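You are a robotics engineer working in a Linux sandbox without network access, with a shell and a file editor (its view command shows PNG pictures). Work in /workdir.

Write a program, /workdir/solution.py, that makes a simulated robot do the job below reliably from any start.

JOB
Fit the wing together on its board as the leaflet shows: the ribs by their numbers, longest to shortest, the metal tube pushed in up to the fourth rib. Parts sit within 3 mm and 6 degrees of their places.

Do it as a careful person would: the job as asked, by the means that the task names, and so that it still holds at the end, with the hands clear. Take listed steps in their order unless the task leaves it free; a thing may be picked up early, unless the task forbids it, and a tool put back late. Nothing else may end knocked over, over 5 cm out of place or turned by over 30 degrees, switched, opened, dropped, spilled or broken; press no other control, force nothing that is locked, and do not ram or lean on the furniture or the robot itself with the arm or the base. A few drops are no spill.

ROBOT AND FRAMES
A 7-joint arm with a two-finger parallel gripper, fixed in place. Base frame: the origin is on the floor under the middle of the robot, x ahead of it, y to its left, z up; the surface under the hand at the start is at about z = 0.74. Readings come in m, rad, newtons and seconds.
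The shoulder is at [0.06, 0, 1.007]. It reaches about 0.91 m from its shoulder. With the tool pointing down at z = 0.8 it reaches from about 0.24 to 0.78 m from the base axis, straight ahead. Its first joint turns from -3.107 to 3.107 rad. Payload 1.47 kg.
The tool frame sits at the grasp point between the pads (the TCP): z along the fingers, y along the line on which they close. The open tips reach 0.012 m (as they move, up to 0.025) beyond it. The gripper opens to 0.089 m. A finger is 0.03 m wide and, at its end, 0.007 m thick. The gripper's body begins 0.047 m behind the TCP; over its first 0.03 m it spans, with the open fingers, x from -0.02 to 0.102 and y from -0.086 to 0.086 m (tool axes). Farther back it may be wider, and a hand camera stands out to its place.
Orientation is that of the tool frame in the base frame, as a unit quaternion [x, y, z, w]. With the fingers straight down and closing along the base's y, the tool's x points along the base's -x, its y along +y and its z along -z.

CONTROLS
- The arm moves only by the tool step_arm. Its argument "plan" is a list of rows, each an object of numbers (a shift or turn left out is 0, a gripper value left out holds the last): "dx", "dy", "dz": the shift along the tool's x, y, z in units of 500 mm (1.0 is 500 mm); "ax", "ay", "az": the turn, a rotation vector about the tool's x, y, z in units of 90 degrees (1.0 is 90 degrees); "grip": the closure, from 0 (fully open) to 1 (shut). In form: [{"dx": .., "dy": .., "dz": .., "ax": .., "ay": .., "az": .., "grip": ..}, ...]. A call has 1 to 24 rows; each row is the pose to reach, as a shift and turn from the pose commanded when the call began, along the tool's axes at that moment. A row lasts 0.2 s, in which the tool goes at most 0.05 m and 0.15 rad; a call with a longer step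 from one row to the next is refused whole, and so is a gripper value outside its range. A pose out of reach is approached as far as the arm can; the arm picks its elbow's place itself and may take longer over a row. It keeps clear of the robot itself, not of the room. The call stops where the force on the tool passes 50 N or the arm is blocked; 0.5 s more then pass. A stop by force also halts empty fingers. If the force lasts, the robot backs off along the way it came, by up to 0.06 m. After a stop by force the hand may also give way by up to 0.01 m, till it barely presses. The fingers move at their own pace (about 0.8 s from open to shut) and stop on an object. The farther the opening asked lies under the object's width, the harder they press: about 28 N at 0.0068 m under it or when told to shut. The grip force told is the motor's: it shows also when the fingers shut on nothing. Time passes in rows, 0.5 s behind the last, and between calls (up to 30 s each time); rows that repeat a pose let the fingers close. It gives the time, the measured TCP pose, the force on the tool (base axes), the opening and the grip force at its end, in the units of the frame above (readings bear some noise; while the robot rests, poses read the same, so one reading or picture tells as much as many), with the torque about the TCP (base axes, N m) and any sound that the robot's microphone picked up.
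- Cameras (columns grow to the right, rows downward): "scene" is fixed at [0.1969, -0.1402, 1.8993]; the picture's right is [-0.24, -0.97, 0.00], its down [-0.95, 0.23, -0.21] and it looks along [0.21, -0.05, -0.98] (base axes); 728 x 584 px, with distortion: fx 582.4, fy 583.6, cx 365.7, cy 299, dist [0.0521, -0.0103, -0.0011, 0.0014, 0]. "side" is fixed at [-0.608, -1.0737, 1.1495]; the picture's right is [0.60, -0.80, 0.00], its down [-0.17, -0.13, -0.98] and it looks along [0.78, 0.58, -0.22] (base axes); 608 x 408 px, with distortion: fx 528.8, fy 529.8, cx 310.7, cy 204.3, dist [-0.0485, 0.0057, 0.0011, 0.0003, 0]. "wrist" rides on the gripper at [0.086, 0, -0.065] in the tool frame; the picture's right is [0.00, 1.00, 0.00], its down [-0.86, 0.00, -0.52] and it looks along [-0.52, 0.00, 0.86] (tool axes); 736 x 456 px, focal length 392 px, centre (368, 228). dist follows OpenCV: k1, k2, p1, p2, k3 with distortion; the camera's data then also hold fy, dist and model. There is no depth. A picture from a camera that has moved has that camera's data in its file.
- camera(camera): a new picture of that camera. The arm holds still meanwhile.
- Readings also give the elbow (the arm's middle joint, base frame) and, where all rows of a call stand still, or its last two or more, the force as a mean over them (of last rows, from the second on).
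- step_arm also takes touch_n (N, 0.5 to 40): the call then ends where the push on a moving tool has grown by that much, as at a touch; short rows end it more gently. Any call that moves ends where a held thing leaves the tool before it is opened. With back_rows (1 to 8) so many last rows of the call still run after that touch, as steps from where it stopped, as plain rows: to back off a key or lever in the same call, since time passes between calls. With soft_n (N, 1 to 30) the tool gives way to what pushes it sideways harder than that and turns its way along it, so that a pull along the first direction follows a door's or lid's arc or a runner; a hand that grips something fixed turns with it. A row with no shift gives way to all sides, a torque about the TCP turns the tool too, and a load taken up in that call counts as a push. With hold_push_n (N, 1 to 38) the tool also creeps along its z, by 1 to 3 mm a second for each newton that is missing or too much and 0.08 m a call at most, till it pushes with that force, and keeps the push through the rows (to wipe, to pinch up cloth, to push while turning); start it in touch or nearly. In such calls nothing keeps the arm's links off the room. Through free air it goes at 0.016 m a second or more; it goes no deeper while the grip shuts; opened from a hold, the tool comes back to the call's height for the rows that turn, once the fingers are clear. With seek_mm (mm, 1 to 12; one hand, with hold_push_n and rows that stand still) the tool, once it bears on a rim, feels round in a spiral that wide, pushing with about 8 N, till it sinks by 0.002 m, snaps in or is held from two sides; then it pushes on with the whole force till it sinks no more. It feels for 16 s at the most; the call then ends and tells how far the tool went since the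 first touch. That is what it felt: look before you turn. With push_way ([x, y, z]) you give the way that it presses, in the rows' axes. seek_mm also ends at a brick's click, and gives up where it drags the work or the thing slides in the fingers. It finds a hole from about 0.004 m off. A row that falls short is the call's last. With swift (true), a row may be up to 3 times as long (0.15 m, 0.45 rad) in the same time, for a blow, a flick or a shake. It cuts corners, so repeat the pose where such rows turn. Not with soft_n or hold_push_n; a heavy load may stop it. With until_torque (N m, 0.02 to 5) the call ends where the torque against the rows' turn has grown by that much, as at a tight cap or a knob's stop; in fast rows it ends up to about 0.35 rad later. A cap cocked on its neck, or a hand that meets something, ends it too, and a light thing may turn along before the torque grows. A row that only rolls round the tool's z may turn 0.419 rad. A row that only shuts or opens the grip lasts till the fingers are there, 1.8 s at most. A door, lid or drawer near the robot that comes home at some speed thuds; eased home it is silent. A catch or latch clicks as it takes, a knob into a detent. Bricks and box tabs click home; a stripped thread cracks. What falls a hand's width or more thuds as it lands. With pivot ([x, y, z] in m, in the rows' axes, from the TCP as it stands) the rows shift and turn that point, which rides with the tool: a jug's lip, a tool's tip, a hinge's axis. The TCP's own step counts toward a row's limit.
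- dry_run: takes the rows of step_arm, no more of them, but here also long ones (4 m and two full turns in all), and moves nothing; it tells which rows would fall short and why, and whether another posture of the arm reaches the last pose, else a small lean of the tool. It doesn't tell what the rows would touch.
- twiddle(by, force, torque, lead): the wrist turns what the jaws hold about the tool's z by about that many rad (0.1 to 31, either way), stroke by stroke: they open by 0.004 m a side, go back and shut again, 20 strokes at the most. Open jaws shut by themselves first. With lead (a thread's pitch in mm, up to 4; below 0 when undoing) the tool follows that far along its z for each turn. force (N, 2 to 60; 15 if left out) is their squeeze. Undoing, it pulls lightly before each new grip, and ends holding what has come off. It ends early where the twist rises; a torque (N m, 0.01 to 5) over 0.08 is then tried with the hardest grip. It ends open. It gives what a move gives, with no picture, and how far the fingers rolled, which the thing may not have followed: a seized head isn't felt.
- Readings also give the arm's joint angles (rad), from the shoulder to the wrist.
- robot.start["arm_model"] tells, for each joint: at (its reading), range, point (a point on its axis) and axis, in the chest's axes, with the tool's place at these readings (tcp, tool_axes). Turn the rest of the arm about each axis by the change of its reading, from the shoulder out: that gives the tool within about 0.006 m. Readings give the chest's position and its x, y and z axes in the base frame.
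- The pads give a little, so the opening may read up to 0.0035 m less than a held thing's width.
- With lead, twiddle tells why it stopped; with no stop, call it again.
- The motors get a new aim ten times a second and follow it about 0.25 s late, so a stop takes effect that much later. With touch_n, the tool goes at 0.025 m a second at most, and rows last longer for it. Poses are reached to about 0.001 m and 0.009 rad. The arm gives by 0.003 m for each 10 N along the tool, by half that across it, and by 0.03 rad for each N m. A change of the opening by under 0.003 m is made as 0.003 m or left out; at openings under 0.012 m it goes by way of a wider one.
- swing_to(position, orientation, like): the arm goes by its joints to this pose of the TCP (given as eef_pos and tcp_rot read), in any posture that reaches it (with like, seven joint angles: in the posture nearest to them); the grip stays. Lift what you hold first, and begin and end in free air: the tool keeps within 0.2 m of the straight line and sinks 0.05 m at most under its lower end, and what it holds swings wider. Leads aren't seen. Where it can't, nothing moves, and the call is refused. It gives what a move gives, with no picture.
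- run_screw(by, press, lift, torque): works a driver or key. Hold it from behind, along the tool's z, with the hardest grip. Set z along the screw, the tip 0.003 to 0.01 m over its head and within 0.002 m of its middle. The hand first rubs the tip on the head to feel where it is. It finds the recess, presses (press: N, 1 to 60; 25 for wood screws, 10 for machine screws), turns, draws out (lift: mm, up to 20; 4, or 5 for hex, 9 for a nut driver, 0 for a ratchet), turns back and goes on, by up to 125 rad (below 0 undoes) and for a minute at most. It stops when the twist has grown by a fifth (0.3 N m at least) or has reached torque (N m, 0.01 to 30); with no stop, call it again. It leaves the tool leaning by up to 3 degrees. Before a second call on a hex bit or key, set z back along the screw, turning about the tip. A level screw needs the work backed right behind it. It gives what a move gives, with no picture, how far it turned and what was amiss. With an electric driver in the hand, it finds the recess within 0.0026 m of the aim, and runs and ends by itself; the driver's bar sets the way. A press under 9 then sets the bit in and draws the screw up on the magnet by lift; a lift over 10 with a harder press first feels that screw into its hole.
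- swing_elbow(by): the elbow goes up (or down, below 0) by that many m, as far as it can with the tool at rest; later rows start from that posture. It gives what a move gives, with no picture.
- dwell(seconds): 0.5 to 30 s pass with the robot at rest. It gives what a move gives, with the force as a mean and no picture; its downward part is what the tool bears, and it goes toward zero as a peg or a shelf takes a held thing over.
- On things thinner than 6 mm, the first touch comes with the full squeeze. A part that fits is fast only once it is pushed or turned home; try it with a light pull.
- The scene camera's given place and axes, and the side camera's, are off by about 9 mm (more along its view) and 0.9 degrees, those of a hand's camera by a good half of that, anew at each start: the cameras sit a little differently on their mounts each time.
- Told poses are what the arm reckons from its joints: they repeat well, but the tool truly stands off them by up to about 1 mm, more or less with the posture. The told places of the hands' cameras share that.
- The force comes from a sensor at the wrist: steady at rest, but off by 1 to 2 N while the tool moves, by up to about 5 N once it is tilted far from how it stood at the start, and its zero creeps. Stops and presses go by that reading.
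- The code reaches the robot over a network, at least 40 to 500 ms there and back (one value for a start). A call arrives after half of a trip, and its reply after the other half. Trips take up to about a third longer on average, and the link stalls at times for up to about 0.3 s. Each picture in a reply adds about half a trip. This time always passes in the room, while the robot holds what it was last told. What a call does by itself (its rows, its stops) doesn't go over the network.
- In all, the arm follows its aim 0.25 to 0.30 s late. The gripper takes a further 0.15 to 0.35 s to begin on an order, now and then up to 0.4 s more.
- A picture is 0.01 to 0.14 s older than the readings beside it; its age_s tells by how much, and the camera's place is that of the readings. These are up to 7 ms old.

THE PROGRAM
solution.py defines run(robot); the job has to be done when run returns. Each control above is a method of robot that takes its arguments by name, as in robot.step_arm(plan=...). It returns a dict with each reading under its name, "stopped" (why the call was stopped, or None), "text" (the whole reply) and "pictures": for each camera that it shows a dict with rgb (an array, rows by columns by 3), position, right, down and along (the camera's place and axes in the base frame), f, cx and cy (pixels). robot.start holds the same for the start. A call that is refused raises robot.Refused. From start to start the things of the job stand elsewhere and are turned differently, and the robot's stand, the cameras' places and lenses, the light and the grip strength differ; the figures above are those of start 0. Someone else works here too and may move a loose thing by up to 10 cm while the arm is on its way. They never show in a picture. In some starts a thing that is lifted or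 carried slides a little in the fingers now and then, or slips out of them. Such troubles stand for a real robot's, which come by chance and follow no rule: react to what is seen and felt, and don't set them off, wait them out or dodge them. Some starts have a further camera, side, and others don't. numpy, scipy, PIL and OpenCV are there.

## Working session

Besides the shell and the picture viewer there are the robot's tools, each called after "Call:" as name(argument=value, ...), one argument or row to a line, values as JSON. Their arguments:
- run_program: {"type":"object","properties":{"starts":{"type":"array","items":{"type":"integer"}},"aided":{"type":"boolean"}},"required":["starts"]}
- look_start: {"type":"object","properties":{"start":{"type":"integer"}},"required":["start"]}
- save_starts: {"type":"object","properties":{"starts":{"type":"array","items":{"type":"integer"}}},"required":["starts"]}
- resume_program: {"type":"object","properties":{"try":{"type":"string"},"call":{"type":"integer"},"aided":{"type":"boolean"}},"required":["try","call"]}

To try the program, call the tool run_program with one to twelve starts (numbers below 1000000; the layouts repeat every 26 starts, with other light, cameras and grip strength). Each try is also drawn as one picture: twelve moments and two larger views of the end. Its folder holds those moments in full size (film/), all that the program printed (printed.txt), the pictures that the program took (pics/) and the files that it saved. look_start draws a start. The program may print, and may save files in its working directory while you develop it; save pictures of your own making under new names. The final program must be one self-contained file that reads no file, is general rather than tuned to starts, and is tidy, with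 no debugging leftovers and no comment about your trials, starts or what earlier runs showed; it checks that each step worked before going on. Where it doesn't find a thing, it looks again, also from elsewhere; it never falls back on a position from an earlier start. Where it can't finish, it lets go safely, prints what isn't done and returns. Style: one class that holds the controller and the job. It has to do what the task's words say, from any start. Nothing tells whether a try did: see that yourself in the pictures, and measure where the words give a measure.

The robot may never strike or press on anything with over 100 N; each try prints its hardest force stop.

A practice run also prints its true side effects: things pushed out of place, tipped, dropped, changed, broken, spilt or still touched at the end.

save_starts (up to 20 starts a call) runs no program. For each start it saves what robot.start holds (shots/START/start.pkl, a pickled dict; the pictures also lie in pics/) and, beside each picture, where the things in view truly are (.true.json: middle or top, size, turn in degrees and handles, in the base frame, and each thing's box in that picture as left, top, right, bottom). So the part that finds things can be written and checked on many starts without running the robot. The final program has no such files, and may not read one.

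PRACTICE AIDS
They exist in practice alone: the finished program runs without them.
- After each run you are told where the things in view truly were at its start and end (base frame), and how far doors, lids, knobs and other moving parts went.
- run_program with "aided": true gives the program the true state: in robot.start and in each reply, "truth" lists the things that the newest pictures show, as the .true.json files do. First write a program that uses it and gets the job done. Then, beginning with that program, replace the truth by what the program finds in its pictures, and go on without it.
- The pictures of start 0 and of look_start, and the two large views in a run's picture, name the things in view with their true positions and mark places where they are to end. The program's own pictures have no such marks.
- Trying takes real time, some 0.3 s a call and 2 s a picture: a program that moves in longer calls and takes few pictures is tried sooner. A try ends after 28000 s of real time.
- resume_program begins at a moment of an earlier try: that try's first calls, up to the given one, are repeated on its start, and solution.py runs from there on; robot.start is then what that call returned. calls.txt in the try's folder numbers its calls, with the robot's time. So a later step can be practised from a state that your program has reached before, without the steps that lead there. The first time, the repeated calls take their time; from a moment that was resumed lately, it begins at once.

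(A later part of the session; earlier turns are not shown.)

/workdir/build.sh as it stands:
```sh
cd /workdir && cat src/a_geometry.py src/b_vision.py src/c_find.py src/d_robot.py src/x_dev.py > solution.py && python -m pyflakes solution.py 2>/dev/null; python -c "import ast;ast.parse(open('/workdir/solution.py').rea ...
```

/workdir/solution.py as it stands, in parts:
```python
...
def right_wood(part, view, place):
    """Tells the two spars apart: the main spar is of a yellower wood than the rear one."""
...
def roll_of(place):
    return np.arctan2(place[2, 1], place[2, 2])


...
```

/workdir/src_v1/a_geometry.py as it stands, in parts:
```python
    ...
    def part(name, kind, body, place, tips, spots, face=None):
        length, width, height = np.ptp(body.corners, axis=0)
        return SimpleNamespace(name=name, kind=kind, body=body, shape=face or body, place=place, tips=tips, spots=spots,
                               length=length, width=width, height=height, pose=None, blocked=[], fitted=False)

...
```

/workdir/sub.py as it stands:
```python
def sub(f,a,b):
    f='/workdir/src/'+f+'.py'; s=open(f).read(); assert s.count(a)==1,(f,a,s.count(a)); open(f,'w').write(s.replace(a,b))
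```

```bash
cd /workdir && sed -n 1,380p src/d_robot.py
```

```text
# ---------------------------------------------------------------- the job

def require(condition, trouble):
    if not condition:
        raise RuntimeError(trouble)


class WingBuilder:
    """Moves the arm, looks through the hand's camera and fits the parts."""

    def __init__(self, robot):
        self.robot = robot
        self.reply = robot.start
        self.aim = self.measured()
        self.parts = make_parts()
        self.blocks = jig_blocks(self.parts)
        self.jig = joined(self.blocks)
        self.lines = plan_lines()
        self.sheet = prism([(-210, -117.5), (210, -117.5), (210, 117.5), (-210, 117.5)], 2, -0.01, 0, 5)
        self.slab = moved(prism(box_outline(235, 20), 0, -210, 210, 50), pose(z=-20))
        self.gains = None           # white balance
        self.mount = np.eye(4)      # the camera's true pose, seen from its told pose
        self.board = None           # the board's latest pose
        self.bench = None           # the board's first pose, round which things are laid out
        self.rack = None            # the pose of the ribs' rack
        self.rest_z = REST_Z        # height of the strips' rest, as the arm reckons it
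        self.held = None            # pose of the part in the fingers, in the tool's frame
        self.troubled = False       # whether something has gone amiss since the last review

    # ------------------------------------------------------------ the arm

    def measured(self):
        matrix = np.eye(4)
        matrix[:3, :3] = Rotation.from_quat(self.reply['tcp_rot']).as_matrix()
        matrix[:3, 3] = np.array(self.reply['eef_pos']) * 1000
        return matrix

    def opening(self):
        return self.reply['opening'] * 1000

    def follow(self, poses, opening=None, **options):
        """Runs through the poses, one a row; returns whether the last was reached."""
        for first in range(0, len(poses), 24):
            batch = poses[first:first + 24]
            rows = []
            for target in batch:
                step = untwist(inverse(self.aim) @ target) / ([500] * 3 + [500 * np.pi] * 3)
                rows.append(dict(zip(('dx', 'dy', 'dz', 'ax', 'ay', 'az'), map(float, step))))
                if opening is not None:
                    rows[-1]['grip'] = float(np.clip(1 - opening / FULL_OPENING, 0, 1))
            self.reply = self.robot.step_arm(plan=rows, **options)
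            self.trace(batch[-1], options)  #DEV
            here = self.measured()
            if 'lies on the row' in self.reply['text']:
                self.aim = nearest_on_path([self.aim] + batch, here[:3, 3])
                return False
            if self.reply['stopped'] or 'out of reach' in self.reply['text']:
                self.aim = here
                return False
            self.aim = batch[-1]
        return True

    def move(self, *targets, opening=None, stride=45.0, **options):
        return self.follow(trail(self.aim, targets, stride), opening, **options)

    def set_opening(self, opening):
        self.follow([self.aim], opening)

    def swing(self, target):
        """Goes by the joints into the elbow-up posture, which also makes the commanded pose known exactly."""
        bearing = bearing_of(target[:3, 3])
        like = [bearing, -0.2, 0, 2.0, 0, 1.3, wrap(bearing - heading_of(target))]
        try:
            self.reply = self.robot.swing_to(position=list(target[:3, 3] / 1000), like=list(map(float, like)),
                                             orientation=list(Rotation.from_matrix(target[:3, :3]).as_quat()))
        except self.robot.Refused as error:
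            self.note('swing refused', error)  #DEV
            return False
        self.trace(target, 'swing')  #DEV
        self.aim = self.measured() if self.reply['stopped'] else target
        return not self.reply['stopped']

    def unwind(self):
        """Takes up the elbow-up posture in the free air before the shoulder."""
        self.swing(pose(*SHOULDER[:2], 1030, bearing_of(self.aim[:3, 3])) @ hand((340, 0, 0), 0))

    def hazard(self, tool, load=()):
        """A cost for a pose that strains the arm or brings hand or load near the leaflet or the arm's foot."""
        points = apply(tool, np.vstack([HAND, *load]))
        depth = 130 - np.linalg.norm(points[:, :2] - SHOULDER[:2], axis=1).min()
        if self.bench is not None:
            u, v, z = apply(inverse(self.bench), points).T
            depth = max(depth, np.min([270 - abs(u), v - 220 - 0.25 * z, 260 - z], 0).max())
        return 3 * strain(tool) + max(0.0, depth) / 3

    def easiest(self, options):
        """Of pairs of a cost and a pose, the pose for which cost and hazard are least."""
        return min(options, key=lambda option: option[0] + self.hazard(option[1]))[1]

    def upright_hand(self, place, height):
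        """The tool at a height over a pose, closing across it, whichever way round is easier."""
        return self.easiest([(0.1 * abs(wrap(heading_of(place) + turn - heading_of(self.aim))),
                              place @ hand((0, 0, height), turn)) for turn in (0, np.pi)])

    def route(self, target, height, load=(), stride=45):
        """Poses up to a height and across to above the target, drawn back from the leaflet where need be."""
        start, end = (raised(tool, max(0.0, height - tool[2, 3])) for tool in (self.aim, target))
        back = np.zeros(3) if self.bench is None else -self.bench[:3, 1]
        options = []
        for first, second in product((0, 70, 140), repeat=2):
            poses = trail(self.aim, [start, shifted(start, first * back), shifted(end, second * back), end], stride)
            options.append(((first + second) / 70 + stride / 45 * sum(self.hazard(tool, load) for tool in poses), poses))
        return min(options, key=lambda option: option[0])[1]

    def travel(self, target, opening=None):
        """Brings the empty hand to a pose; returns whether it got there."""
        if self.aim[2, 3] < 830:
            self.move(raised(self.aim, 835 - self.aim[2, 3]))
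        for _ in range(2):
            poses = self.route(target, CRUISE_Z)
            if not self.follow(poses, opening):
                self.move(raised(self.aim, 40))
            if np.linalg.norm(self.aim[:3, 3] - poses[-1][:3, 3]) < 150:
                self.swing(poses[-1])
                return self.aim is target or self.move(target)
            self.unwind()
        return False

    # ------------------------------------------------------------ the camera

    def view_of(self, picture):
        if self.gains is None:
            self.gains = white_balance(picture['rgb'])
        gains = np.ones(3, np.float32) if self.gains is None else self.gains
        view = make_view(picture, self.measured()[:3, 3], self.opening(), gains)
        view.camera = view.camera @ self.mount
        view.seen = inverse(view.camera)
        view.free = view.board = view.clear = unhidden(view, self.mount)
        view.wing = view.wood = np.zeros_like(view.free)
        if self.board is not None:
            view.board = paint(view, self.sheet, view.seen @ self.board)
            slab, margin = paint(view, self.slab, view.seen @ self.board), np.ones((5, 5), np.uint8)
            view.clear = view.free & (cv2.dilate(slab, margin) <= cv2.erode(view.board, margin))
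            view.wing, view.wood = wing_masks(view, self.parts, self.board)
        return view

    def photo(self):
        self.reply = self.robot.dwell(seconds=0.5)
        picture = self.robot.camera(camera='wrist')['pictures']['wrist']
        self.keep(picture)  #DEV
        return self.view_of(picture)

    def look(self, tool, opening=FULL_OPENING):
        self.travel(tool, opening)
        return self.photo()

    def look_down(self, point, distance):
        """A view of a point from above."""
        return self.look(self.easiest([
            (2 * abs(lean - CAMERA_TILT) + abs(turn), viewpoint(point, distance, bearing_of(point) + turn, lean))
            for lean in (0.2, 0.35, CAMERA_TILT, 0.7, 0.9) for turn in (0, 0.4, -0.4)]))

    def look_across(self, part, place, farther=0):
        """A view of a part's whole length, from the side."""
        middle, distance = apply(place, (0, 0, part.height / 2)), 150 + part.length / 4 + farther
        return self.look(self.easiest([
            (cost + 0.2 * abs(wrap(heading - heading_of(self.aim))), viewpoint(middle, distance, heading, lean))
            for heading in heading_of(place) + np.array([0.5, -0.5]) * np.pi
            for cost, lean in ((0, -0.1), (0.3, 0.05), (0.8, 0.2), (1.5, 1.05))]))

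    # ------------------------------------------------------------ the board

    def board_marks(self, view, relation, reach):
        marks = line_marks(view, self.lines, relation, reach), outline_marks(view, self.jig, 'block', relation, reach)
        return [np.vstack(pair) for pair in zip(*marks)]

    def spot_board(self):
        """The board's rough pose and a view of it; looks round the table if it is not in sight."""
        if self.bench is None:
            view = self.photo()
            self.unwind()
        else:
            view = self.look_down(self.bench[:3, 3], 400)
        for bearing in (None, 0.35, -0.3, 0.9, -0.9, 0.0, 1.5, -1.5):
            if bearing is not None:
                point = apply(pose(*SHOULDER[:2], BOARD_Z, bearing), (400, 0, 0))
                view = self.look(viewpoint(point, 420, bearing, 0.3))
            rough = match_blocks(view, self.blocks)
            if rough is not None:
                view = self.look(viewpoint(rough[:3, 3], 330, heading_of(rough) + np.pi / 2, 0.3))
                rough = match_blocks(view, self.blocks)
            if rough is not None:
                return rough, view
        raise RuntimeError('the board is nowhere to be seen')

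    def find_board(self):
        """Finds the board; the first time, more views of it also tell how the camera sits on the hand."""
        first = self.bench is None
        rough, view = self.spot_board()
        views = [view]
        stations = ((-90, 190, 1, 0), (90, 170, 1, 0.1), (-110, 170, 0, 0), (110, 170, 0, 0), (120, 190, 2, 0), (-100, 170, 2, 0))
        for u, distance, turn, lean in stations if first else stations[:2]:
            tool = viewpoint(apply(rough, (u, 0, 0)), distance, heading_of(rough) + turn * np.pi / 2, lean)
            require(self.travel(tool, FULL_OPENING), 'the hand does not get round the board')
            views.append(self.photo())

        def board_at(values):
            return rough @ twist([*values[6:9], 0, 0, values[9]])

        spreads = [10, 10, 10, 15, 15, 15] if first else [0.01] * 6
        values, count = adjust(views, lambda x: [inverse(view.camera @ twist(x[:6])) @ board_at(x) for view in views],
                               self.board_marks, spreads + [10, 10, 0.3, 20], (30, 20, 12, 6, 3, 2))
        self.note('calibrated', values.round(2), count)  #DEV
        require(count > (2500 if first else 300), 'the views of the board do not agree')
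        self.mount, self.board = self.mount @ twist(values[:6]), board_at(values)
        self.bench = self.board if first else self.bench

    def board_in(self, view):
        """The board's pose as this view shows it, free of the arm's own errors; the board slides easily."""
        values, count = adjust([view], lambda x: [view.seen @ self.board @ twist(x)], self.board_marks,
                               [1, 1, 0.2, 0.5, 0.5, 2], (6, 3, 2))
        board = self.board @ twist(values)
        count += len(outline_marks(view, self.sheet, 'sheet', view.seen @ board, 2)[0])
        self.note('board', values.round(2), count)  #DEV
        if count < 25:
            self.board = None
            raise RuntimeError('the board is not where it was')
        if count > 200:
            self.board = self.board @ twist(values * [1, 1, 0, 0, 0, 1])
        return board

    # ------------------------------------------------------------ finding the parts

    def locate(self, part):
        """Looks over the table until the part is found; returns the posture in which it lies."""
        side = -1 if part.kind in ('rib', 'tip') else 1
        points = [apply(self.bench, (side * u, v, -20)) for u, v in LOOKOUTS]
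        if part.last_seen is None:
            ways = [self.survey_rack, self.search] if part.kind == 'rib' else [self.survey]
        else:
            points.insert(0, np.r_[part.last_seen, TABLE_Z])
            ways = [self.search, self.survey_rack] if part.kind == 'rib' else [self.search]
        for point in points:
            wide = self.look_down(point, 430)
            for way in ways:
                found = way(part, wide)
                if found:
                    return found
        raise RuntimeError('it is nowhere to be seen')

    def surfaces(self, place):
        """The heights at which a part may lie at this place."""
        u, v, _ = apply(inverse(self.board), place[:3, 3])
        return [BOARD_Z] if abs(u) < 210 and abs(v) < 118 else [self.rest_z, self.rest_z + TABLE_Z - REST_Z]

    def guess(self, postures, wide):
        """Rough poses of the things in a wide view that may be a part in one of these postures, the likeliest first."""
        layers, bars, guesses = materials(wide), [], []
        for material, length, width in sorted({(posture.material, *bar_size(posture)) for posture in postures}):
            taken = [(bar, length, 14) for bar in bars]
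            if material == 'rib' and length < 200 and self.rack is not None:
                taken.append((self.rack, 230, 60))
            bars += [bar for bar in find_bars(wide, layers[material], length, width, 756, 0.35)[:8]
                     if not any(overlap(bar, length, *other) for other in taken)]
        for bar in bars:
            scores = []
            for posture in postures:
                place, _ = fit(posture, raised(bar, -3 - posture.height / 2), [wide], [6, 4, 3, 0.1, 15, 20])
                score = likeness(wide, layers[posture.material], posture.shape, place)
                scores.append(score + (score > 0.4 and right_wood(posture, wide, place)))
            if max(scores) > 0.4 and np.linalg.norm((bar[:3, 3] - SHOULDER)[:2]) < 880:
                guesses.append((max(scores), bar))
        self.note('guesses', [(round(float(score), 2), bar[:2, 3].round()) for score, bar in guesses])  #DEV
        return [bar for _, bar in sorted(guesses, key=lambda guess: -guess[0])]

    def survey(self, part, wide):
        """Looks closely at each thing that may be the part, lying as it was laid out; returns it, or None."""
        for bar in self.guess([part], wide):
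            if self.surfaces(bar) == [BOARD_Z] and part.kind == 'tube':
                continue
            if part.kind == 'tip':
                close, surfaces = self.look_down(bar[:3, 3], 220), self.surfaces(bar)[-1:]
            else:
                close, surfaces = self.look_across(part, raised(bar, -7)), self.surfaces(bar)
            place = measure(part, bar, [wide, close], surfaces)
            score = likeness(close, materials(close)['rib' if part.kind == 'edge' else part.kind], part.shape, place)
            self.note('measured', part.name, 0, show(place), round(score, 2), right_wood(part, close, place))  #DEV
            if score > {'edge': 0.72, 'carbon': 0.4}.get(part.kind, 0.5) and right_wood(part, close, place):
                part.pose = upright(part, place)
                if part.kind == 'edge' and abs(place[2, 3] - REST_Z) < 5 and part.pose[2, 0] == 0:
                    self.rest_z = place[2, 3]
                return part
        return None

    def search(self, part, wide):
        """As survey, for a part that may lie anyhow; returns the posture in which it is found, or None."""
        alike = [other for other in self.parts if not other.fitted and other.pose is None
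                 and (other.kind == part.kind or {other.kind, part.kind} == {'spar', 'edge'})]
        taken = [(self.board @ other.place, other.length) for other in self.parts if other.fitted]
        bars = self.guess([part, *part.fallen], wide)
        if part.hint is not None:
            bars.insert(0, raised(part.hint, part.height / 2))
            part.hint = None
        for bar in bars:
            close, surfaces = self.look_across(part, raised(bar, -7)), self.surfaces(bar)
            above = self.look_down(bar[:3, 3], 250)
            if part.kind == 'tube':
                found, place = posture_of(part, 0.0), settle(part, bar, [wide, above, close])
                share = np.mean([likeness(view, materials(view)['tube'], part.shape, place) for view in (above, close)])
            else:
                found, place, share = identify(alike, wide, bar, [above, close], surfaces + [surfaces[0] + 14], taken)
            self.note('identified', found.name, round(np.degrees(found.roll)), show(place), round(share, 2))  #DEV
            if found.name == part.name and share > 0.4 and place[2, 3] > TABLE_Z - 5:
                found = as_gripped(part, found, between_ends(close, found, place) if part.kind == 'carbon' else place)
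                found.crowding = crowding(above, found, found.pose)
                part.hint, part.open_side = found.pose, open_side(above, found, found.pose)
                return found
        return None

    def survey_rack(self, part, wide):
        """Finds the rack in a wide view and reads which rib stands where; returns the posture of this one, or None."""
        ribs = [rib for rib in self.parts if rib.kind == 'rib']
        for rack in find_bars(wide, materials(wide)['rib'], 212, 100, RACK_Z, 0.6)[:1]:
            rack = aligned(rack, pose(yaw=bearing_of(rack[:3, 3]) - np.pi / 2))
            views = [self.look(self.easiest([
                (2 * abs(lean - CAMERA_TILT), viewpoint(apply(rack, (x, -40, 0)), 260, heading_of(rack) + np.pi / 2, lean))
                for lean in (0.35, CAMERA_TILT, 0.7)])) for x in (-30, 30)]
            rack, layers = fit_rack(views, rack)
            if self.rack is None:
                for rib, place in read_rack(views, layers, rack, ribs):
                    self.note('in rack', rib.name, show(place))  #DEV
                    rib.pose, self.rack = place, aligned(rack, place @ pose(yaw=-np.pi / 2))
                return part if part.pose is not None else None
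            rack, others = aligned(rack, self.rack), [rib for rib in ribs if rib.pose is not None]
            for rib in others:
                rib.pose = rack @ inverse(self.rack) @ rib.pose
            self.rack, place = rack, find_stray(views, layers, rack, part, others)
            if place is not None:
                gap = min([abs(apply(inverse(place), rib.pose[:3, 3])[1]) for rib in others] + [26])
                shift = apply(inverse(rack), place[:3, 3])[1]
                self.note('stray', show(place), round(gap, 1), round(shift, 1))  #DEV
                found = part if gap > 17 and abs(shift) < 25 and len(part.blocked) < 2 else posture_of(part, 0.0)
                found.pose = upright(found, place)
                found.crowding = {} if found is part else crowding(views[0], found, found.pose)
                return found
        return None

    # ------------------------------------------------------------ taking a part

    def goal(self, part, spot):
        """Where a part is to go; a strip that is laid crosswise gets the end with the fingers toward the robot."""
        return self.board @ part.place @ pose(yaw=np.pi * (part.crosswise and spot < 0))

    def plan_grip(self, part):
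        """The tool's pose in the part's frame, its pose for taking it, and the width that it closes on."""
        on_table = part.pose[2, 3] < RACK_Z - 1.5 and part.kind != 'rib'
        rolls = (0, 0.05, 0.1) + ((0.2, 0.3) if on_table or part.kind == 'tube' else ())
        if part.width > 20:
            rolls = (0,)
        leans = (0, 0.17, 0.35, 0.5, 0.65) if part.kind == 'rib' else (0, 0.17, -0.15, 0.35, -0.3)
        ways = (0, np.pi) if part.kind in ('carbon', 'tube') else (0,)
        work = joined([self.sheet, self.jig] + [moved(other.body, other.place) for other in self.parts if other.fitted])
        work = apply(self.board, work.samples[:, 0])
        work = work[(abs(apply(inverse(part.pose), work)) < [part.length / 2 + 25, part.width / 2 + 20, 60]).all(1)]
        options = []
        for spot, turn, lean in product(part.spots, (0, np.pi), leans):
            middle, width, tips = section(part, spot)
            corner = 15 * abs(np.sin(lean))
            tips = max(tips, corner - 3) if part.kind == 'tube' else tips + corner - (corner > 5) * (tips > 3) * 2
            grip = hand((spot, middle, tips), turn, lean) @ pose(z=-fingertip(width))
            cost = part.spots[spot] + 4 * abs(lean) + (lean < 0) + self.hazard(self.goal(part, spot) @ grip)
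            cost += 1.5 * (part.kind == 'rib' and turn > 0) + 0.5 * (40 < abs(spot) < 86 and not on_table)
            for way, roll, sign in product(ways, rolls, (1, -1)):
                place = part.pose @ pose(yaw=way)
                tool = place @ pose(z=max(tips, 0) + 3 * roll) @ pose(roll=sign * roll) @ pose(z=-max(tips, 0)) @ grip
                room = 15 * part.crowding.get(-spot if way else spot, 0) + 2 * intrusion(tool, width, work)
                room += sum(3 + 2 * (tool[:3, 2] @ other[:3, 2] > 0.97) for other in part.blocked
                            if np.linalg.norm((tool - other)[:2, 3]) < 16)
```

```bash
cd /workdir && sed -n 381,740p src/d_robot.py
```

```text
                options.append((cost + 12 * roll + room + self.hazard(tool), grip, tool, place, width))
        cost, grip, tool, part.pose, width = min(options, key=lambda option: option[0])
        self.note('grip', round(cost, 2), show(grip), show(tool), round(width, 1))  #DEV
        return grip, inverse(part.pose) @ tool, width

    def holding(self, width=None):
        """Whether the fingers hold something, or something of this width."""
        return (self.reply['grasp_force'] > 10 and self.opening() > 2.5
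                and (width is None or -3 < self.opening() - width < 1.5))

    def pick(self, part, astray=False):
        """Checks the part's pose from just above it, grips it and lifts it; a part astray may show too little for that."""
        grip, reach, width = self.plan_grip(part)
        point = apply(part.pose, (0 if part.kind == 'rib' else grip[0, 3], 0, part.height))
        view = self.look(aimed(part.pose @ reach, point, 160), width + (5.5 if part.blocked else 9))
        ends = 3 if part.kind in ('rib', 'tip') else 0.01
        place, count = fit(part, part.pose, [view], [ends, 3, ends / 2, 0.01, 0.01, 20])
        self.note('hover', untwist(inverse(part.pose) @ place).round(1), count)  #DEV
        place, part.pose = place if count >= 15 else part.pose, None
        require(count >= 15 or astray, 'it is no longer where it was seen')
        if self.rack is not None and part.kind == 'rib' and overlap(place, part.length, self.rack, 212, 50):
            require(not rack_moved(view, self.rack), 'its rack has moved')
        tool = place @ reach
        if self.move(place @ pose(z=28) @ reach):
            self.move(tool, stride=4, touch_n=5)
        down = self.measured()[2, 3] - tool[2, 3] < (7 if part.place[2, 3] < 0 else 3)
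        if down:
            self.set_opening(0)
        if not down or not self.holding(None if part.roll else width):
            part.blocked.append(tool)
            raise RuntimeError('the fingers did not get round it')
        slip = untwist(reach @ inverse(self.measured()) @ place)
        self.held = inverse(grip) @ twist(slip * [1, 0, 1, 0, 1, 0])
        self.lift(part, place, view)

    def drag(self, part, side):
        """Draws a part on the table away from the thing that it lies against, with the shut fingers on its top."""
        top = part.pose @ pose(0, side * max(2, 9 - part.width / 2), part.height)
        tool = self.upright_hand(top, fingertip(0))
        require(self.travel(raised(tool, 25), 0), 'the hand did not get to it')
        self.set_opening(0)
        if not self.move(raised(tool, -4), stride=1.5, touch_n=2):
            self.move(shifted(self.aim, 22 * side * top[:3, 1]), stride=2, hold_push_n=2)
        self.move(raised(self.aim, 50), stride=12)

    def lift(self, part, place, view):
        """Lifts the held part.

        A tube that is in the ribs is first drawn out; a strip whose rest comes along is peeled off, one end first.
        """
        along, across, up = apply(inverse(self.board @ self.parts[-1].place), place[:3, 3])
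        if part.kind == 'tube' and along > -140 and np.hypot(across, up) < 7:
            self.move(shifted(self.aim, -(140 + along) * self.board[:3, 0]), stride=3)
        start = self.aim
        self.move(raised(start, 30), stride=8)
        for side in (1, -1, None):
            require(self.holding(), 'it slipped out of the fingers')
            if part.length < 300 or not clings(view, self.photo(), place, 30):
                return
            require(side, 'it is wedged in its rest')
            self.move(start, stride=4, touch_n=4)
            pivot = place @ pose(inverse(self.held)[0, 3] + 70 * side)
            self.move(*[pivot @ pose(pitch=side * angle) @ inverse(pivot) @ start for angle in np.linspace(0.01, 0.08, 8)])
            self.move(raised(self.aim, 10), raised(start, 30), stride=3)

    def stand_up(self, fallen, part):
        """Points the hand upward and lets a fallen part tip over onto the lower pad; returns the posture then held."""
        if abs(inverse(self.held)[0, 3] - part.balance) > 12 or abs(np.sin(fallen.roll)) < 0.99 or not self.holding(fallen.width):
            return fallen
        side, bearing = np.sign(fallen.roll), bearing_of(self.board[:3, 3])
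        start = pose(*SHOULDER[:2], 880, bearing) @ pose(280, yaw=side * np.pi / 2)
        self.carry(fallen, start)

        def tilt(degrees):
            return self.follow([start @ pose(z=272, roll=-side * angle) @ pose(z=-272) @ inverse(self.held)
                                for angle in np.radians(degrees)])

        require(tilt(np.arange(6, 97, 6)), 'it could not be stood up')
        balance = 90 + np.degrees(np.arctan2(fallen.height, fallen.width))
        for peak in (balance + 3, balance + 6):
            self.set_opening(np.hypot(fallen.width, fallen.height) + 3)
            tilt(96 + (peak - 96) * np.array([0.3, 0.6, 0.85, 1, 1, 1, 0.7, 0.3, 0]))
            self.set_opening(0)
            self.photo()  #DEV
            self.note('tipped', round(peak), round(self.opening(), 1))  #DEV
            if not self.holding(fallen.width):
                break
        tilt(np.arange(90, -1, -6))
        if not self.holding(part.width):
            return fallen
        self.held = self.held @ pose(z=fallen.height)
        return part

    # ------------------------------------------------------------ fitting a part

    def carry(self, part, place):
        """Brings the part that is held to a pose, gently and close over the work."""
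        tool = place @ inverse(self.held)
        load = [apply(self.held, np.outer(np.linspace(-0.5, 0.5, 7), (part.length, 0, 0)))]
        height = BOARD_Z + (24 if part.kind in ('spar', 'edge') else 35) + tool[2, 3] - place[2, 3]
        poses = self.route(tool, height, load, 30)
        arrived = self.follow(poses + path(poses[-1], tool, 20))
        require(self.holding(), 'it slipped out of the fingers')
        require(arrived, 'the hand did not get to the board')

    def sight(self, part):
        """Measures the board and the held part in one picture; returns the tool's pose that fits the part."""
        view = self.photo()
        require(self.holding(), 'it slipped out of the fingers')
        board = self.board_in(view)
        ends = 2 if part.kind in ('rib', 'tip') else 0.01
        place, count = fit(part, view.tool @ self.held, [view], [ends, 0.5, 0.01, 0.01, 0.01, 3])
        self.note('in hand', untwist(inverse(view.tool @ self.held) @ place).round(2), count)  #DEV
        if count > 25:
            self.held = inverse(view.tool) @ place
        return board @ part.place @ inverse(self.held)

    def lower(self, tool):
        """Goes down from above a pose until something is touched; returns by how much the hand stays above it."""
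        self.move(raised(self.aim, max(0.0, tool[2, 3] + 17 - self.aim[2, 3])), raised(tool, 17), stride=10)
        self.move(raised(tool, -3), stride=1.5, touch_n=5)
        self.note('lowered', untwist(inverse(tool) @ self.measured()).round(1))  #DEV
        return self.measured()[2, 3] - tool[2, 3]

    def seat(self, part, feel):
        """Sets the held part into its place; with feel, tries along its length where it stays high."""
        self.carry(part, raised(self.board @ part.place, 24))
        along = (self.board @ part.place)[:3, 0]
        tool = shifted(self.sight(part), 0.4 * (part.kind == 'tip') * self.board[:3, 0])
        enough = {'spar': 1.6, 'edge': 2.8, 'rib': 6.2, 'carbon': 6, 'tip': 12.5}[part.kind]
        heights = {}
        for shift in (0, 0.7, -0.7, 0.01, 1.4, -1.4, 2.6, -2.6):
            heights[shift] = self.lower(shifted(tool, shift * along))
            require(self.holding(), 'it slipped out of the fingers')
            if heights[shift] < enough or not feel:
                break
        else:
            self.lower(shifted(tool, min(heights, key=lambda shift: heights[shift] + 0.3 * abs(shift)) * along))
        self.let_go()

    def turn_over(self, fallen):
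        """Lays a fallen strip across the spars, its held end rolled so far that it tips onto its underside."""
        spot = inverse(self.held)[0, 3]
        level = self.goal(fallen, spot)
        place = level @ resting(fallen.body, -TIPPING * np.sign(fallen.roll) * (abs(spot) > 100))
        self.carry(fallen, raised(level, 32))
        require(self.move(raised(place, 26) @ inverse(self.held)), 'the hand did not get to the board')
        self.photo()  #DEV
        self.move(place @ inverse(self.held), stride=2, touch_n=2)
        self.set_opening(self.opening() + 9)
        self.held = None
        self.move(self.aim @ pose(z=-25), stride=4)

    def let_go(self):
        self.set_opening(np.clip(self.opening() + 8, 12, FULL_OPENING))
        self.held = None
        self.move(raised(self.aim, 45), stride=12)

    def press(self, part, point):
        """Pushes the part down with the shut fingers; returns by how much its top then stands too high."""
        tool = self.upright_hand(self.board @ part.place @ pose(*point), fingertip(0))
        self.follow(self.route(raised(tool, 30), tool[2, 3] + 30), 0)
        self.set_opening(0)
        self.move(raised(tool, 15))
        self.move(raised(tool, -3), stride=1.5, touch_n=8)
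        height = self.measured()[2, 3] - tool[2, 3]
        self.note('pressed', round(height, 1))  #DEV
        self.move(raised(tool, 45), stride=12)
        return height

    def slide_back(self, part):
        """Slides the carbon spar to its place, as it creeps along its notches; returns whether it is there."""
        for _ in range(5):
            view = self.look_down(apply(self.board @ part.place, (-125, 0, 0)), 200)
            home = self.board_in(view) @ part.place
            shift = apply(inverse(home), between_ends(view, part, home, 14)[:3, 3])[0]
            self.note('crept', round(shift, 1))  #DEV
            if abs(shift) < 1.4:
                return True
            step = np.clip(shift, -6, 6)
            tool = self.upright_hand(home @ pose(step / 2), fingertip(part.width) + part.tips + 1)
            require(self.travel(raised(tool, 25), part.width + 9), 'the hand did not get to it')
            if self.move(tool, stride=4, touch_n=5):
                self.set_opening(0)
                self.move(shifted(tool, -step * home[:3, 0]), stride=0.7, touch_n=4)
            self.let_go()
        return abs(shift) < 2.5

    def thread(self, part):
        """Feeds the held tube through the ribs' holes as far as the fingers can go, slowly where it meets a rib."""
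        def tool_at(back):
            return self.board @ part.place @ pose(-back, side, up + 0.4) @ inverse(self.held)

        last = 68 + apply(inverse(self.held), [(0, 0, 0), (0, 0, 25)])[:, 0].max()
        legs = [(face + step, stride) for face in (132, 88, 44) for step, stride in ((4, 2.5), (-5, 0.5))]
        legs = [leg for leg in legs if leg[0] > last] + [(last, 0.7)]
        self.carry(part, self.board @ part.place @ pose(-140, 0, 15))
        for side, up in ((0, 0), (0, 1.4), (0, -1.4), (1.2, 0.7), (-1.2, 0.7), (1.2, -0.7), (-1.2, -0.7), (0, 2.8), (0, -2.8)):
            self.move(tool_at(140), stride=6)
            all(self.move(tool_at(back), stride=stride, touch_n=2) for back, stride in legs)
            self.note('poked', side, up, apply(inverse(self.board @ part.place), (self.measured() @ self.held)[:3, 3]).round(1))  #DEV
            require(self.holding(), 'it slipped out of the fingers')
            if np.linalg.norm((self.measured() - tool_at(last))[:3, 3]) < 4:
                return self.let_go()
            self.move(tool_at(140), stride=5)
        raise RuntimeError('it does not go through the holes')

    def push_home(self, part, force):
        """Pushes the tube in with the shut fingers; returns whether it comes to a stop where it should."""
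        self.board_in(self.look_down((self.board @ part.place)[:3, 3], 240))
        end = self.board @ part.place @ pose(-part.length / 2 - 15, 0, -3)
        tool, along = self.upright_hand(end, fingertip(0)), end[:3, 0]
        self.travel(raised(shifted(tool, -72 * along), 30), 0)
        self.set_opening(0)
        self.move(shifted(tool, -72 * along), stride=4, touch_n=4)
        if self.move(shifted(tool, -4 * along), stride=2.5, touch_n=force):
            self.move(shifted(tool, 4 * along), stride=0.4, touch_n=force)
        short = (tool[:3, 3] - self.measured()[:3, 3]) @ along
        self.note('pushed', round(short, 1))  #DEV
        self.move(shifted(self.aim, -6 * along))
        self.move(raised(self.aim, 50), stride=12)
        return abs(short) < 2.2

    def shows_home(self, part, farther):
        """Whether a picture shows the part in its place."""
        home = self.board @ part.place
        if part.length > 300:
            view = self.look_across(part, home, farther)
        elif part.kind == 'rib':
            point = apply(home, (0, -70 - farther, 10))
            view = self.look(self.easiest([(0.5 * turn, viewpoint(point, 170 + farther, heading_of(home) + turn, 0.1))
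                                           for turn in (0, np.pi)]))
        else:
            view = self.look_down(home[:3, 3], 200 + farther)
        home = self.board_in(view) @ part.place
        guesses = [home, home @ pose(yaw=np.pi)] if part.kind == 'spar' else [home]
        spreads = [3, 3, 1, 0.01, 0.01, 20] if part.kind == 'tip' else [0.05, 0.3, 3, 0.01, 20, 3]
        place, count = max((fit(part, guess, [view], spreads) for guess in guesses), key=lambda option: option[1])
        if part.kind == 'carbon':
            place = between_ends(view, part, home)
        error = np.linalg.norm(apply(place, part.body.corners) - apply(home, part.body.corners), axis=1).max()
        self.note('inspected', part.name, untwist(inverse(home) @ place).round(1), count, round(error, 1))  #DEV
        return count > 40 and error < 2.3

    def inspect(self, part):
        """Whether the part is in its place; a picture that says no gets a second opinion."""
        return any(self.shows_home(part, farther) for farther in (0, 40))

    def expect(self, part, posture):
        """Notes where to look first for a part that is about to be let go of in this posture."""
        part.hint = self.board @ posture.place
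        part.last_seen = part.hint[:2, 3]

    def insert(self, part, found):
        """Threads the held tube and pushes it home; one that lay astray is first laid flat and taken anew."""
        if found is not part:
            self.expect(part, found)
            self.carry(found, raised(part.hint, 24))
            self.lower(raised(part.hint, -3) @ inverse(self.held))
            self.let_go()
            require(self.survey(part, self.look_down(part.hint[:3, 3], 430)), 'it has rolled away')
            self.pick(part)
        self.expect(part, part)
        self.thread(part)
        require(any(self.push_home(part, force) for force in (2, 3, 5)), 'it did not go home')

    def install(self, part):
        """One attempt at a part, from finding it to checking it in its place."""
        found = self.locate(part) if part.pose is None else part
        part.last_seen = found.pose[:2, 3]
        if part.blocked and part.open_side and found.pose[2, 3] < RACK_Z - 1:
            self.drag(found, part.open_side)
            part.pose = None
            part.blocked.clear()
            raise RuntimeError('it lay against something and is drawn away')
        self.pick(found, astray=part.hint is not None)
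        part.blocked.clear()
        if part.kind == 'tube':
            return self.insert(part, found)
        if found.crosswise:
            self.expect(part, found)
            self.turn_over(found)
            raise RuntimeError('it had fallen over and is laid down again')
        held = self.stand_up(found, part) if found.roll else found
        self.expect(part, held)
        self.seat(held, feel=found is part)
        require(not held.roll and held.place is part.place, 'it had fallen over and is laid down again')
        points = {'tip': [(8, -3)], 'carbon': [(-88, 0), (88, 0)]}.get(part.kind, [])
        heights = [self.press(part, (*point, part.height)) for point in points]
        require(all(abs(height) < 2.3 for height in heights), 'it stands too high')
        require((part.kind != 'carbon' or self.slide_back(part)) and self.inspect(part), 'it does not sit in its place')

    # ------------------------------------------------------------ the whole job

    def free_hand(self):
        """Lets go after a trouble; a part that is still held is first set down."""
        if self.held is not None and self.holding():
            self.move(raised(self.aim, TABLE_Z + 20 - self.aim[2, 3]), stride=3, touch_n=4)
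        self.let_go()

    def persist(self, step, part):
        """Does a step with a part, again after each trouble; returns what the step returns."""
        for _ in range(ATTEMPTS):
            self.note('=====', part.name)  #DEV
            try:
                if self.board is None:
                    self.find_board()
                return step(part)
            except (RuntimeError, self.robot.Refused) as trouble:
                print(f'{part.name}: {trouble}')
                self.troubled = True
                self.trouble(part, trouble)  #DEV
                if self.held is not None or part.last_seen is None:
                    part.last_seen, part.hint = self.aim[:2, 3], None
                self.free_hand()
        raise RuntimeError(f'the {part.name} could not be fitted')

    def complete(self, part):
        part.fitted = False
        self.persist(self.install, part)
        part.fitted = True

    def review(self):
        """Looks again at the parts that later ones can jolt out of place, and fits those anew that have moved.

        After a trouble this takes in the spars or the ribs too, as long as nothing lies on them.
        """
        checks = {'edge': self.inspect, 'tip': self.inspect, 'carbon': self.slide_back}
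        kinds = {part.kind for part in self.parts if part.fitted}
        if self.troubled and 'carbon' not in kinds:
            checks['rib' if 'rib' in kinds else 'spar'] = self.inspect
        self.troubled = False
        for part in self.parts:
            if part.fitted and part.kind in checks and not self.persist(checks[part.kind], part):
                print(f'{part.name}: it has left its place')
                self.expect(part, part)
                if part.kind == 'edge':
                    part.spots = {44 * bay: abs(bay) / 4 for bay in range(-2, 3)}
                self.complete(part)

    def work(self):
        try:
            for part in self.parts:
                self.complete(part)
                if self.troubled or part.name in ('rib 8', 'tube'):
                    self.review()
        except (RuntimeError, self.robot.Refused) as trouble:
            print(f'Stopped: {trouble}.')
        self.move(raised(self.aim, max(0.0, 950 - self.aim[2, 3])), opening=FULL_OPENING)
        missing = [part.name for part in self.parts if not part.fitted]
        print('Not done: ' + ', '.join(missing) if missing else 'The wing is assembled.')
```

```bash
cd /workdir && cat src/x_dev.py; tail -15 solution.py; cat lg.py; cat off2.py; ls
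```

```text
import pickle, time, traceback, zlib, base64
np.set_printoptions(suppress=True, linewidth=220, precision=2)


def show(m):
    return f"{m[:3, 3].round(1)} ypr{np.degrees(Rotation.from_matrix(m[:3, :3]).as_euler('ZYX')).round(1)}"


class Enough(Exception):
    pass


class Dev(WingBuilder):
    shots = 0
    troubles = 0
    log = None
    drops = {}

    def out(self, *a):
        if self.log is None:
            self.log = open('log.txt', 'w')
        print(*a, file=self.log, flush=True)

    def note(self, *a):
        self.out(f"[{self.reply['time_s']:.0f}]", *a)

    def trouble(self, part, trouble):
        self.note('TROUBLE', part.name, trouble)
        self.troubles += 1
        if self.troubles >= LIMIT:
            self.robot.camera(camera='scene')
            raise Enough('dev limit')

    def trace(self, target, options):
        r = self.reply
        e = untwist(inverse(target) @ self.measured())
        t = r['text'].split('\n')
        extra = [l for l in t if not any(l.startswith(k) for k in ('time_s', 'eef_pos', 'tcp_rot', 'ft_force', 'moment', 'opening', 'grasp_force', 'joint angles', 'elbow', 'chest', 'joints allow', 'mean force'))]
        self.out(f"   ~{r['time_s']:.1f} at {target[:3, 3].round(1)} h{np.degrees(heading_of(target)):.0f} e{e.round(1)} F{r['ft_force']} M{r['moment']} o{r['opening'] * 1000:.1f} g{r['grasp_force']} {options or ''} {' | '.join(extra)[:260]}")

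    def keep(self, picture):
        self.shots += 1
        v = make_view(picture, self.measured()[:3, 3], 0, 1)
        self.out(f"   #pic {self.shots} e{untwist(inverse(self.aim) @ v.tool).round(1)} j{self.reply['joint angles']}")
        pickle.dump(dict(picture=picture, position=self.measured()[:3, 3], aim=self.aim, opening=self.opening(), mount=self.mount, board=self.board, gains=self.gains, held=self.held,
                         parts=[(p.name, p.pose, p.fitted) for p in self.parts], time=self.reply['time_s'], rest_z=self.rest_z, rack=self.rack), open(f'p{self.shots}.pkl', 'wb'))

    def carry(self, part, place):
        if self.drops.get(part.name) and any(part is p for p in self.parts):
            share = self.drops[part.name].pop()
            tool = place @ inverse(self.held)
            poses = self.route(tool, BOARD_Z + (24 if part.kind in ('spar', 'edge') else 35) + tool[2, 3] - place[2, 3], (), 30)
            n = max(1, int(len(poses) * share) - 2)
            self.follow(poses[:n])
            self.follow(poses[n:n + 3] or [self.aim], part.width + 14)
            self.set_opening(0)
            self.note('DROPPED', part.name, share)
            raise RuntimeError('dropped on purpose')
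        super().carry(part, place)


LIMIT = 5
STATE = None
DROPS = None
EXPERIMENT = None


def run(robot):
    try:
        d = Dev(robot)
        if STATE:
            s = pickle.loads(base64.b64decode(STATE))
            d.mount, d.board, d.bench, d.gains, d.rest_z = s['mount'], s['board'], s['board'], s['gains'], s.get('rest_z', REST_Z)
            d.rack = s.get('rack')
            todo = []
            for p, (_, at, fitted) in zip(d.parts, s['parts']):
                p.fitted = fitted
                if not fitted:
                    todo.append(p)
                    p.pose = at if len(todo) > 1 else None
            todo[0].last_seen = d.aim[:2, 3]
            install = d.install
            done = [p.name for p in d.parts if p.fitted]
            def some(part):
                if part.name in done:
                    return done.remove(part.name)
                if part.name not in [p.name for p in todo[:s["count"]]]:
                    raise Enough('enough')
                install(part)
            d.install = some
        if DROPS:
            rng = np.random.default_rng(zlib.crc32(repr(robot.start['eef_pos']).encode()))
            d.drops = {}
            for name in DROPS(rng):
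                d.drops.setdefault(str(name), []).append(round(float(rng.uniform(0.05, 0.95)), 2))
            print('drops', d.drops)
        EXPERIMENT(d) if EXPERIMENT else d.work()
    except Enough as e:
        print(e)
    except Exception:
        traceback.print_exc()
                install(part)
            d.install = some
        if DROPS:
            rng = np.random.default_rng(zlib.crc32(repr(robot.start['eef_pos']).encode()))
            d.drops = {}
            for name in DROPS(rng):
                d.drops.setdefault(str(name), []).append(round(float(rng.uniform(0.05, 0.95)), 2))
            print('drops', d.drops)
        EXPERIMENT(d) if EXPERIMENT else d.work()
    except Enough as e:
        print(e)
    except Exception:
        traceback.print_exc()
LIMIT = 22
DROPS = lambda rng: ['tube', 'tube', 'tip block'] if rng.random() < 0.55 else [f'rib {i}' for i in rng.choice(8, 3, replace=False) + 1]
import sys,re
# lg.py run t0 t1 [v]
run,t0,t1=sys.argv[1],float(sys.argv[2]),float(sys.argv[3]); verbose=len(sys.argv)>4; t=0; pic=0
for l in open(f'/workdir/runs/{run}/log.txt'):
    m=re.match(r'\[(\d+)\]|   ~([\d.]+)',l)
    if m: t=float(m.group(1) or m.group(2))
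    if '#pic' in l: pic=l.split()[1]
    if t0<=t<=t1:
        l=re.sub(r' +',' ',l.rstrip()).replace('[ ','[').replace('array','').replace("stopped in row",'STOP').replace('the force on the tool changed by as much as was asked; the commanded pose now lies on the row','touch').replace("{'touch_n': ",'{')
        if l.startswith(' #'): continue
        if l.startswith(' ~'):
            if verbose: print(re.sub(r' M\[[^\]]*\]','',l)[:200])
        else: print(l[:170],f'p{pic}')
import pickle,numpy as np,cv2,time,glob,os,json
np.set_printoptions(suppress=True, linewidth=220, precision=2)
exec(''.join(open(f'/workdir/src/{n}.py').read() for n in ('a_geometry','b_vision','c_find')))
def raw(run,n): return pickle.load(open(f'/workdir/runs/{run}/p{n}.pkl','rb'))
def tile(ims,cols,name,scale=1):
    h,w=ims[0].shape[:2]; rows=(len(ims)+cols-1)//cols
    out=np.zeros((rows*h,cols*w,3),np.uint8)
    for i,im in enumerate(ims): out[i//cols*h:i//cols*h+im.shape[0],i%cols*w:i%cols*w+im.shape[1]]=im[:h,:w] if im.ndim==3 else im[:h,:w,None]
    if scale!=1: out=cv2.resize(out,None,fx=scale,fy=scale,interpolation=cv2.INTER_AREA)
    cv2.imwrite(f'/workdir/v/{name}.png',out[...,::-1])
def pics(run,ns,name,cols=2,scale=1):
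    ims=[]
    for n in ns:
        im=np.array(raw(run,n)['picture']['rgb']).copy(); cv2.putText(im,str(n),(10,30),0,1,(255,0,0),2); ims.append(im)
    tile(ims,cols,name,scale)
PARTS=make_parts(); SHEET=prism(box_outline(235,.1),0,-210,210,50)
SLAB=prism([(-117.5,-20),(117.5,-20),(117.5,0),(-117.5,0)],0,-210,210,50)
STARTS=[0,1,4,5,8,13,20,21,22,24,32,16]
def load(run,n,ref=None):
    r=raw(run,n); q=r if ref is None else raw(run,ref)
    v=make_view(r['picture'],r['position'],r['opening'],q['gains']); v.free=unhidden(v,q['mount']); v.camera=v.camera@q['mount']; v.seen=inverse(v.camera)
    v.board=paint(v,SHEET,v.seen@q['board']); v.B=q['board']; v.clear=v.free&~(cv2.dilate(paint(v,SLAB,v.seen@q['board']),np.ones((5,5),np.uint8))>cv2.erode(v.board,np.ones((5,5),np.uint8))); v.rgb=np.array(r['picture']['rgb']); v.raw=r; [setattr(p,'fitted',f) for p,(_,_,f) in zip(PARTS,r['parts'])]; v.wing,v.wood=wing_masks(v,PARTS,q['board']); v.name=f'{run[4:]}/{n}'
    return v
def truths(run,ns):
    out={}
    for n in ns:
        for t in raw(run,n)['truth'] or []:
            name={'joiner tube':'tube','wing tip block':'tip block'}.get(t['name'],t['name']); yaw=np.radians(t['yaw'])
            if name=='plywood rib': name='rib %d'%round((156-t['size'][1]*1000)/6+1); yaw+=np.pi/2
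            if name=='tip block': yaw+=np.pi/2
            h=[p.height for p in PARTS if p.name==name]
            out[name]=pose(t['centre'][0]*1000,t['centre'][1]*1000,t['centre'][2]*1000-(h[0]/2 if h else 0),yaw)
    return out
LINES=plan_lines(); JIG=joined(jig_blocks(PARTS))
RIM=prism([(-210,-117.5),(210,-117.5),(210,117.5),(-210,117.5)],2,-0.01,0,5)
def picno(run,pat):
    out=[];n=0
    for l in open(f'/workdir/runs/{run}/log.txt'):
        if '#pic' in l: n=int(l.split()[1])
        if pat in l: out.append(n)
    return out
def builder(run,n):
    exec(open('/workdir/src/d_robot.py').read(),globals())
    r=raw(run,n); d=WingBuilder.__new__(WingBuilder); d.parts=make_parts(); d.board=d.bench=r['board']; d.rack=r.get('rack'); d.rest_z=r.get('rest_z',752); d.note=lambda *a:None
    for p,(_,at,f) in zip(d.parts,r['parts']): p.pose,p.fitted=at,f
    d.jig=JIG; d.sheet=RIM; d.lines=LINES
    return d,[p for p in d.parts if not p.fitted][0]
base.py
build.sh
cal.py
cal_006_start11.npy
cal_006_start11.pkl
cal_007_start0.npy
cal_007_start0.pkl
carbon_pics.pkl
geo.py
lay.py
layouts.pkl
lg.py
mkresume.py
off.py
off2.py
pics
rect.py
rib_pics.pkl
runs
sheet.py
shots
solution.py
src
src_v1
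src_v2
src_v3
src_v4
src_v5
src_v6
src_v7
start0
sub.py
t1.py
t10.py
t11.py
t12.py
t13.py
t14.py
t15.py
t16.py
t17.py
t18.py
t19.py
t2.py
t20.py
t21.py
t22.py
t23.py
t24.py
t25.py
t26.py
t27.py
t28.py
t29.py
t3.py
t30.py
t31.py
t32.py
t33.py
t34.py
t35.py
t36.py
t37.py
t38.py
t39.py
t4.py
t40.py
t41.py
t42.py
t43.py
t44.py
t45.py
t46.py
t47.py
t48.py
t49.py
t5.py
t50.py
t51.py
t52.py
t6.py
t7.py
t8.py
t9.py
v
```

```bash
cd /workdir && cp -r src src_v8 && python - <<'E'
from sub import sub
sub('d_robot', """            if score > {'edge': 0.72, 'carbon': 0.4}.get(part.kind, 0.5) and right_wood(part, close, place):
""", """            likely = score > {'edge': 0.72, 'carbon': 0.4}.get(part.kind, 0.5) and right_wood(part, close, place)
            if likely and (part.kind != 'spar' or abs(roll_of(place)) < 0.2):
""")
E
sh build.sh && cat >> solution.py <<'E'
LIMIT = 22
DROPS = lambda rng: ['tube', 'tube', f'rib {rng.integers(8) + 1}'] if rng.random() < 0.6 else [f'rib {i}' for i in rng.choice(8, 2, replace=False) + 1] + [['main spar', 'rear spar', 'leading edge', 'trailing edge', 'carbon spar'][rng.integers(5)]]
E
python -m pyflakes solution.py
```

```text
python3.13: No module named pyflakes
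```

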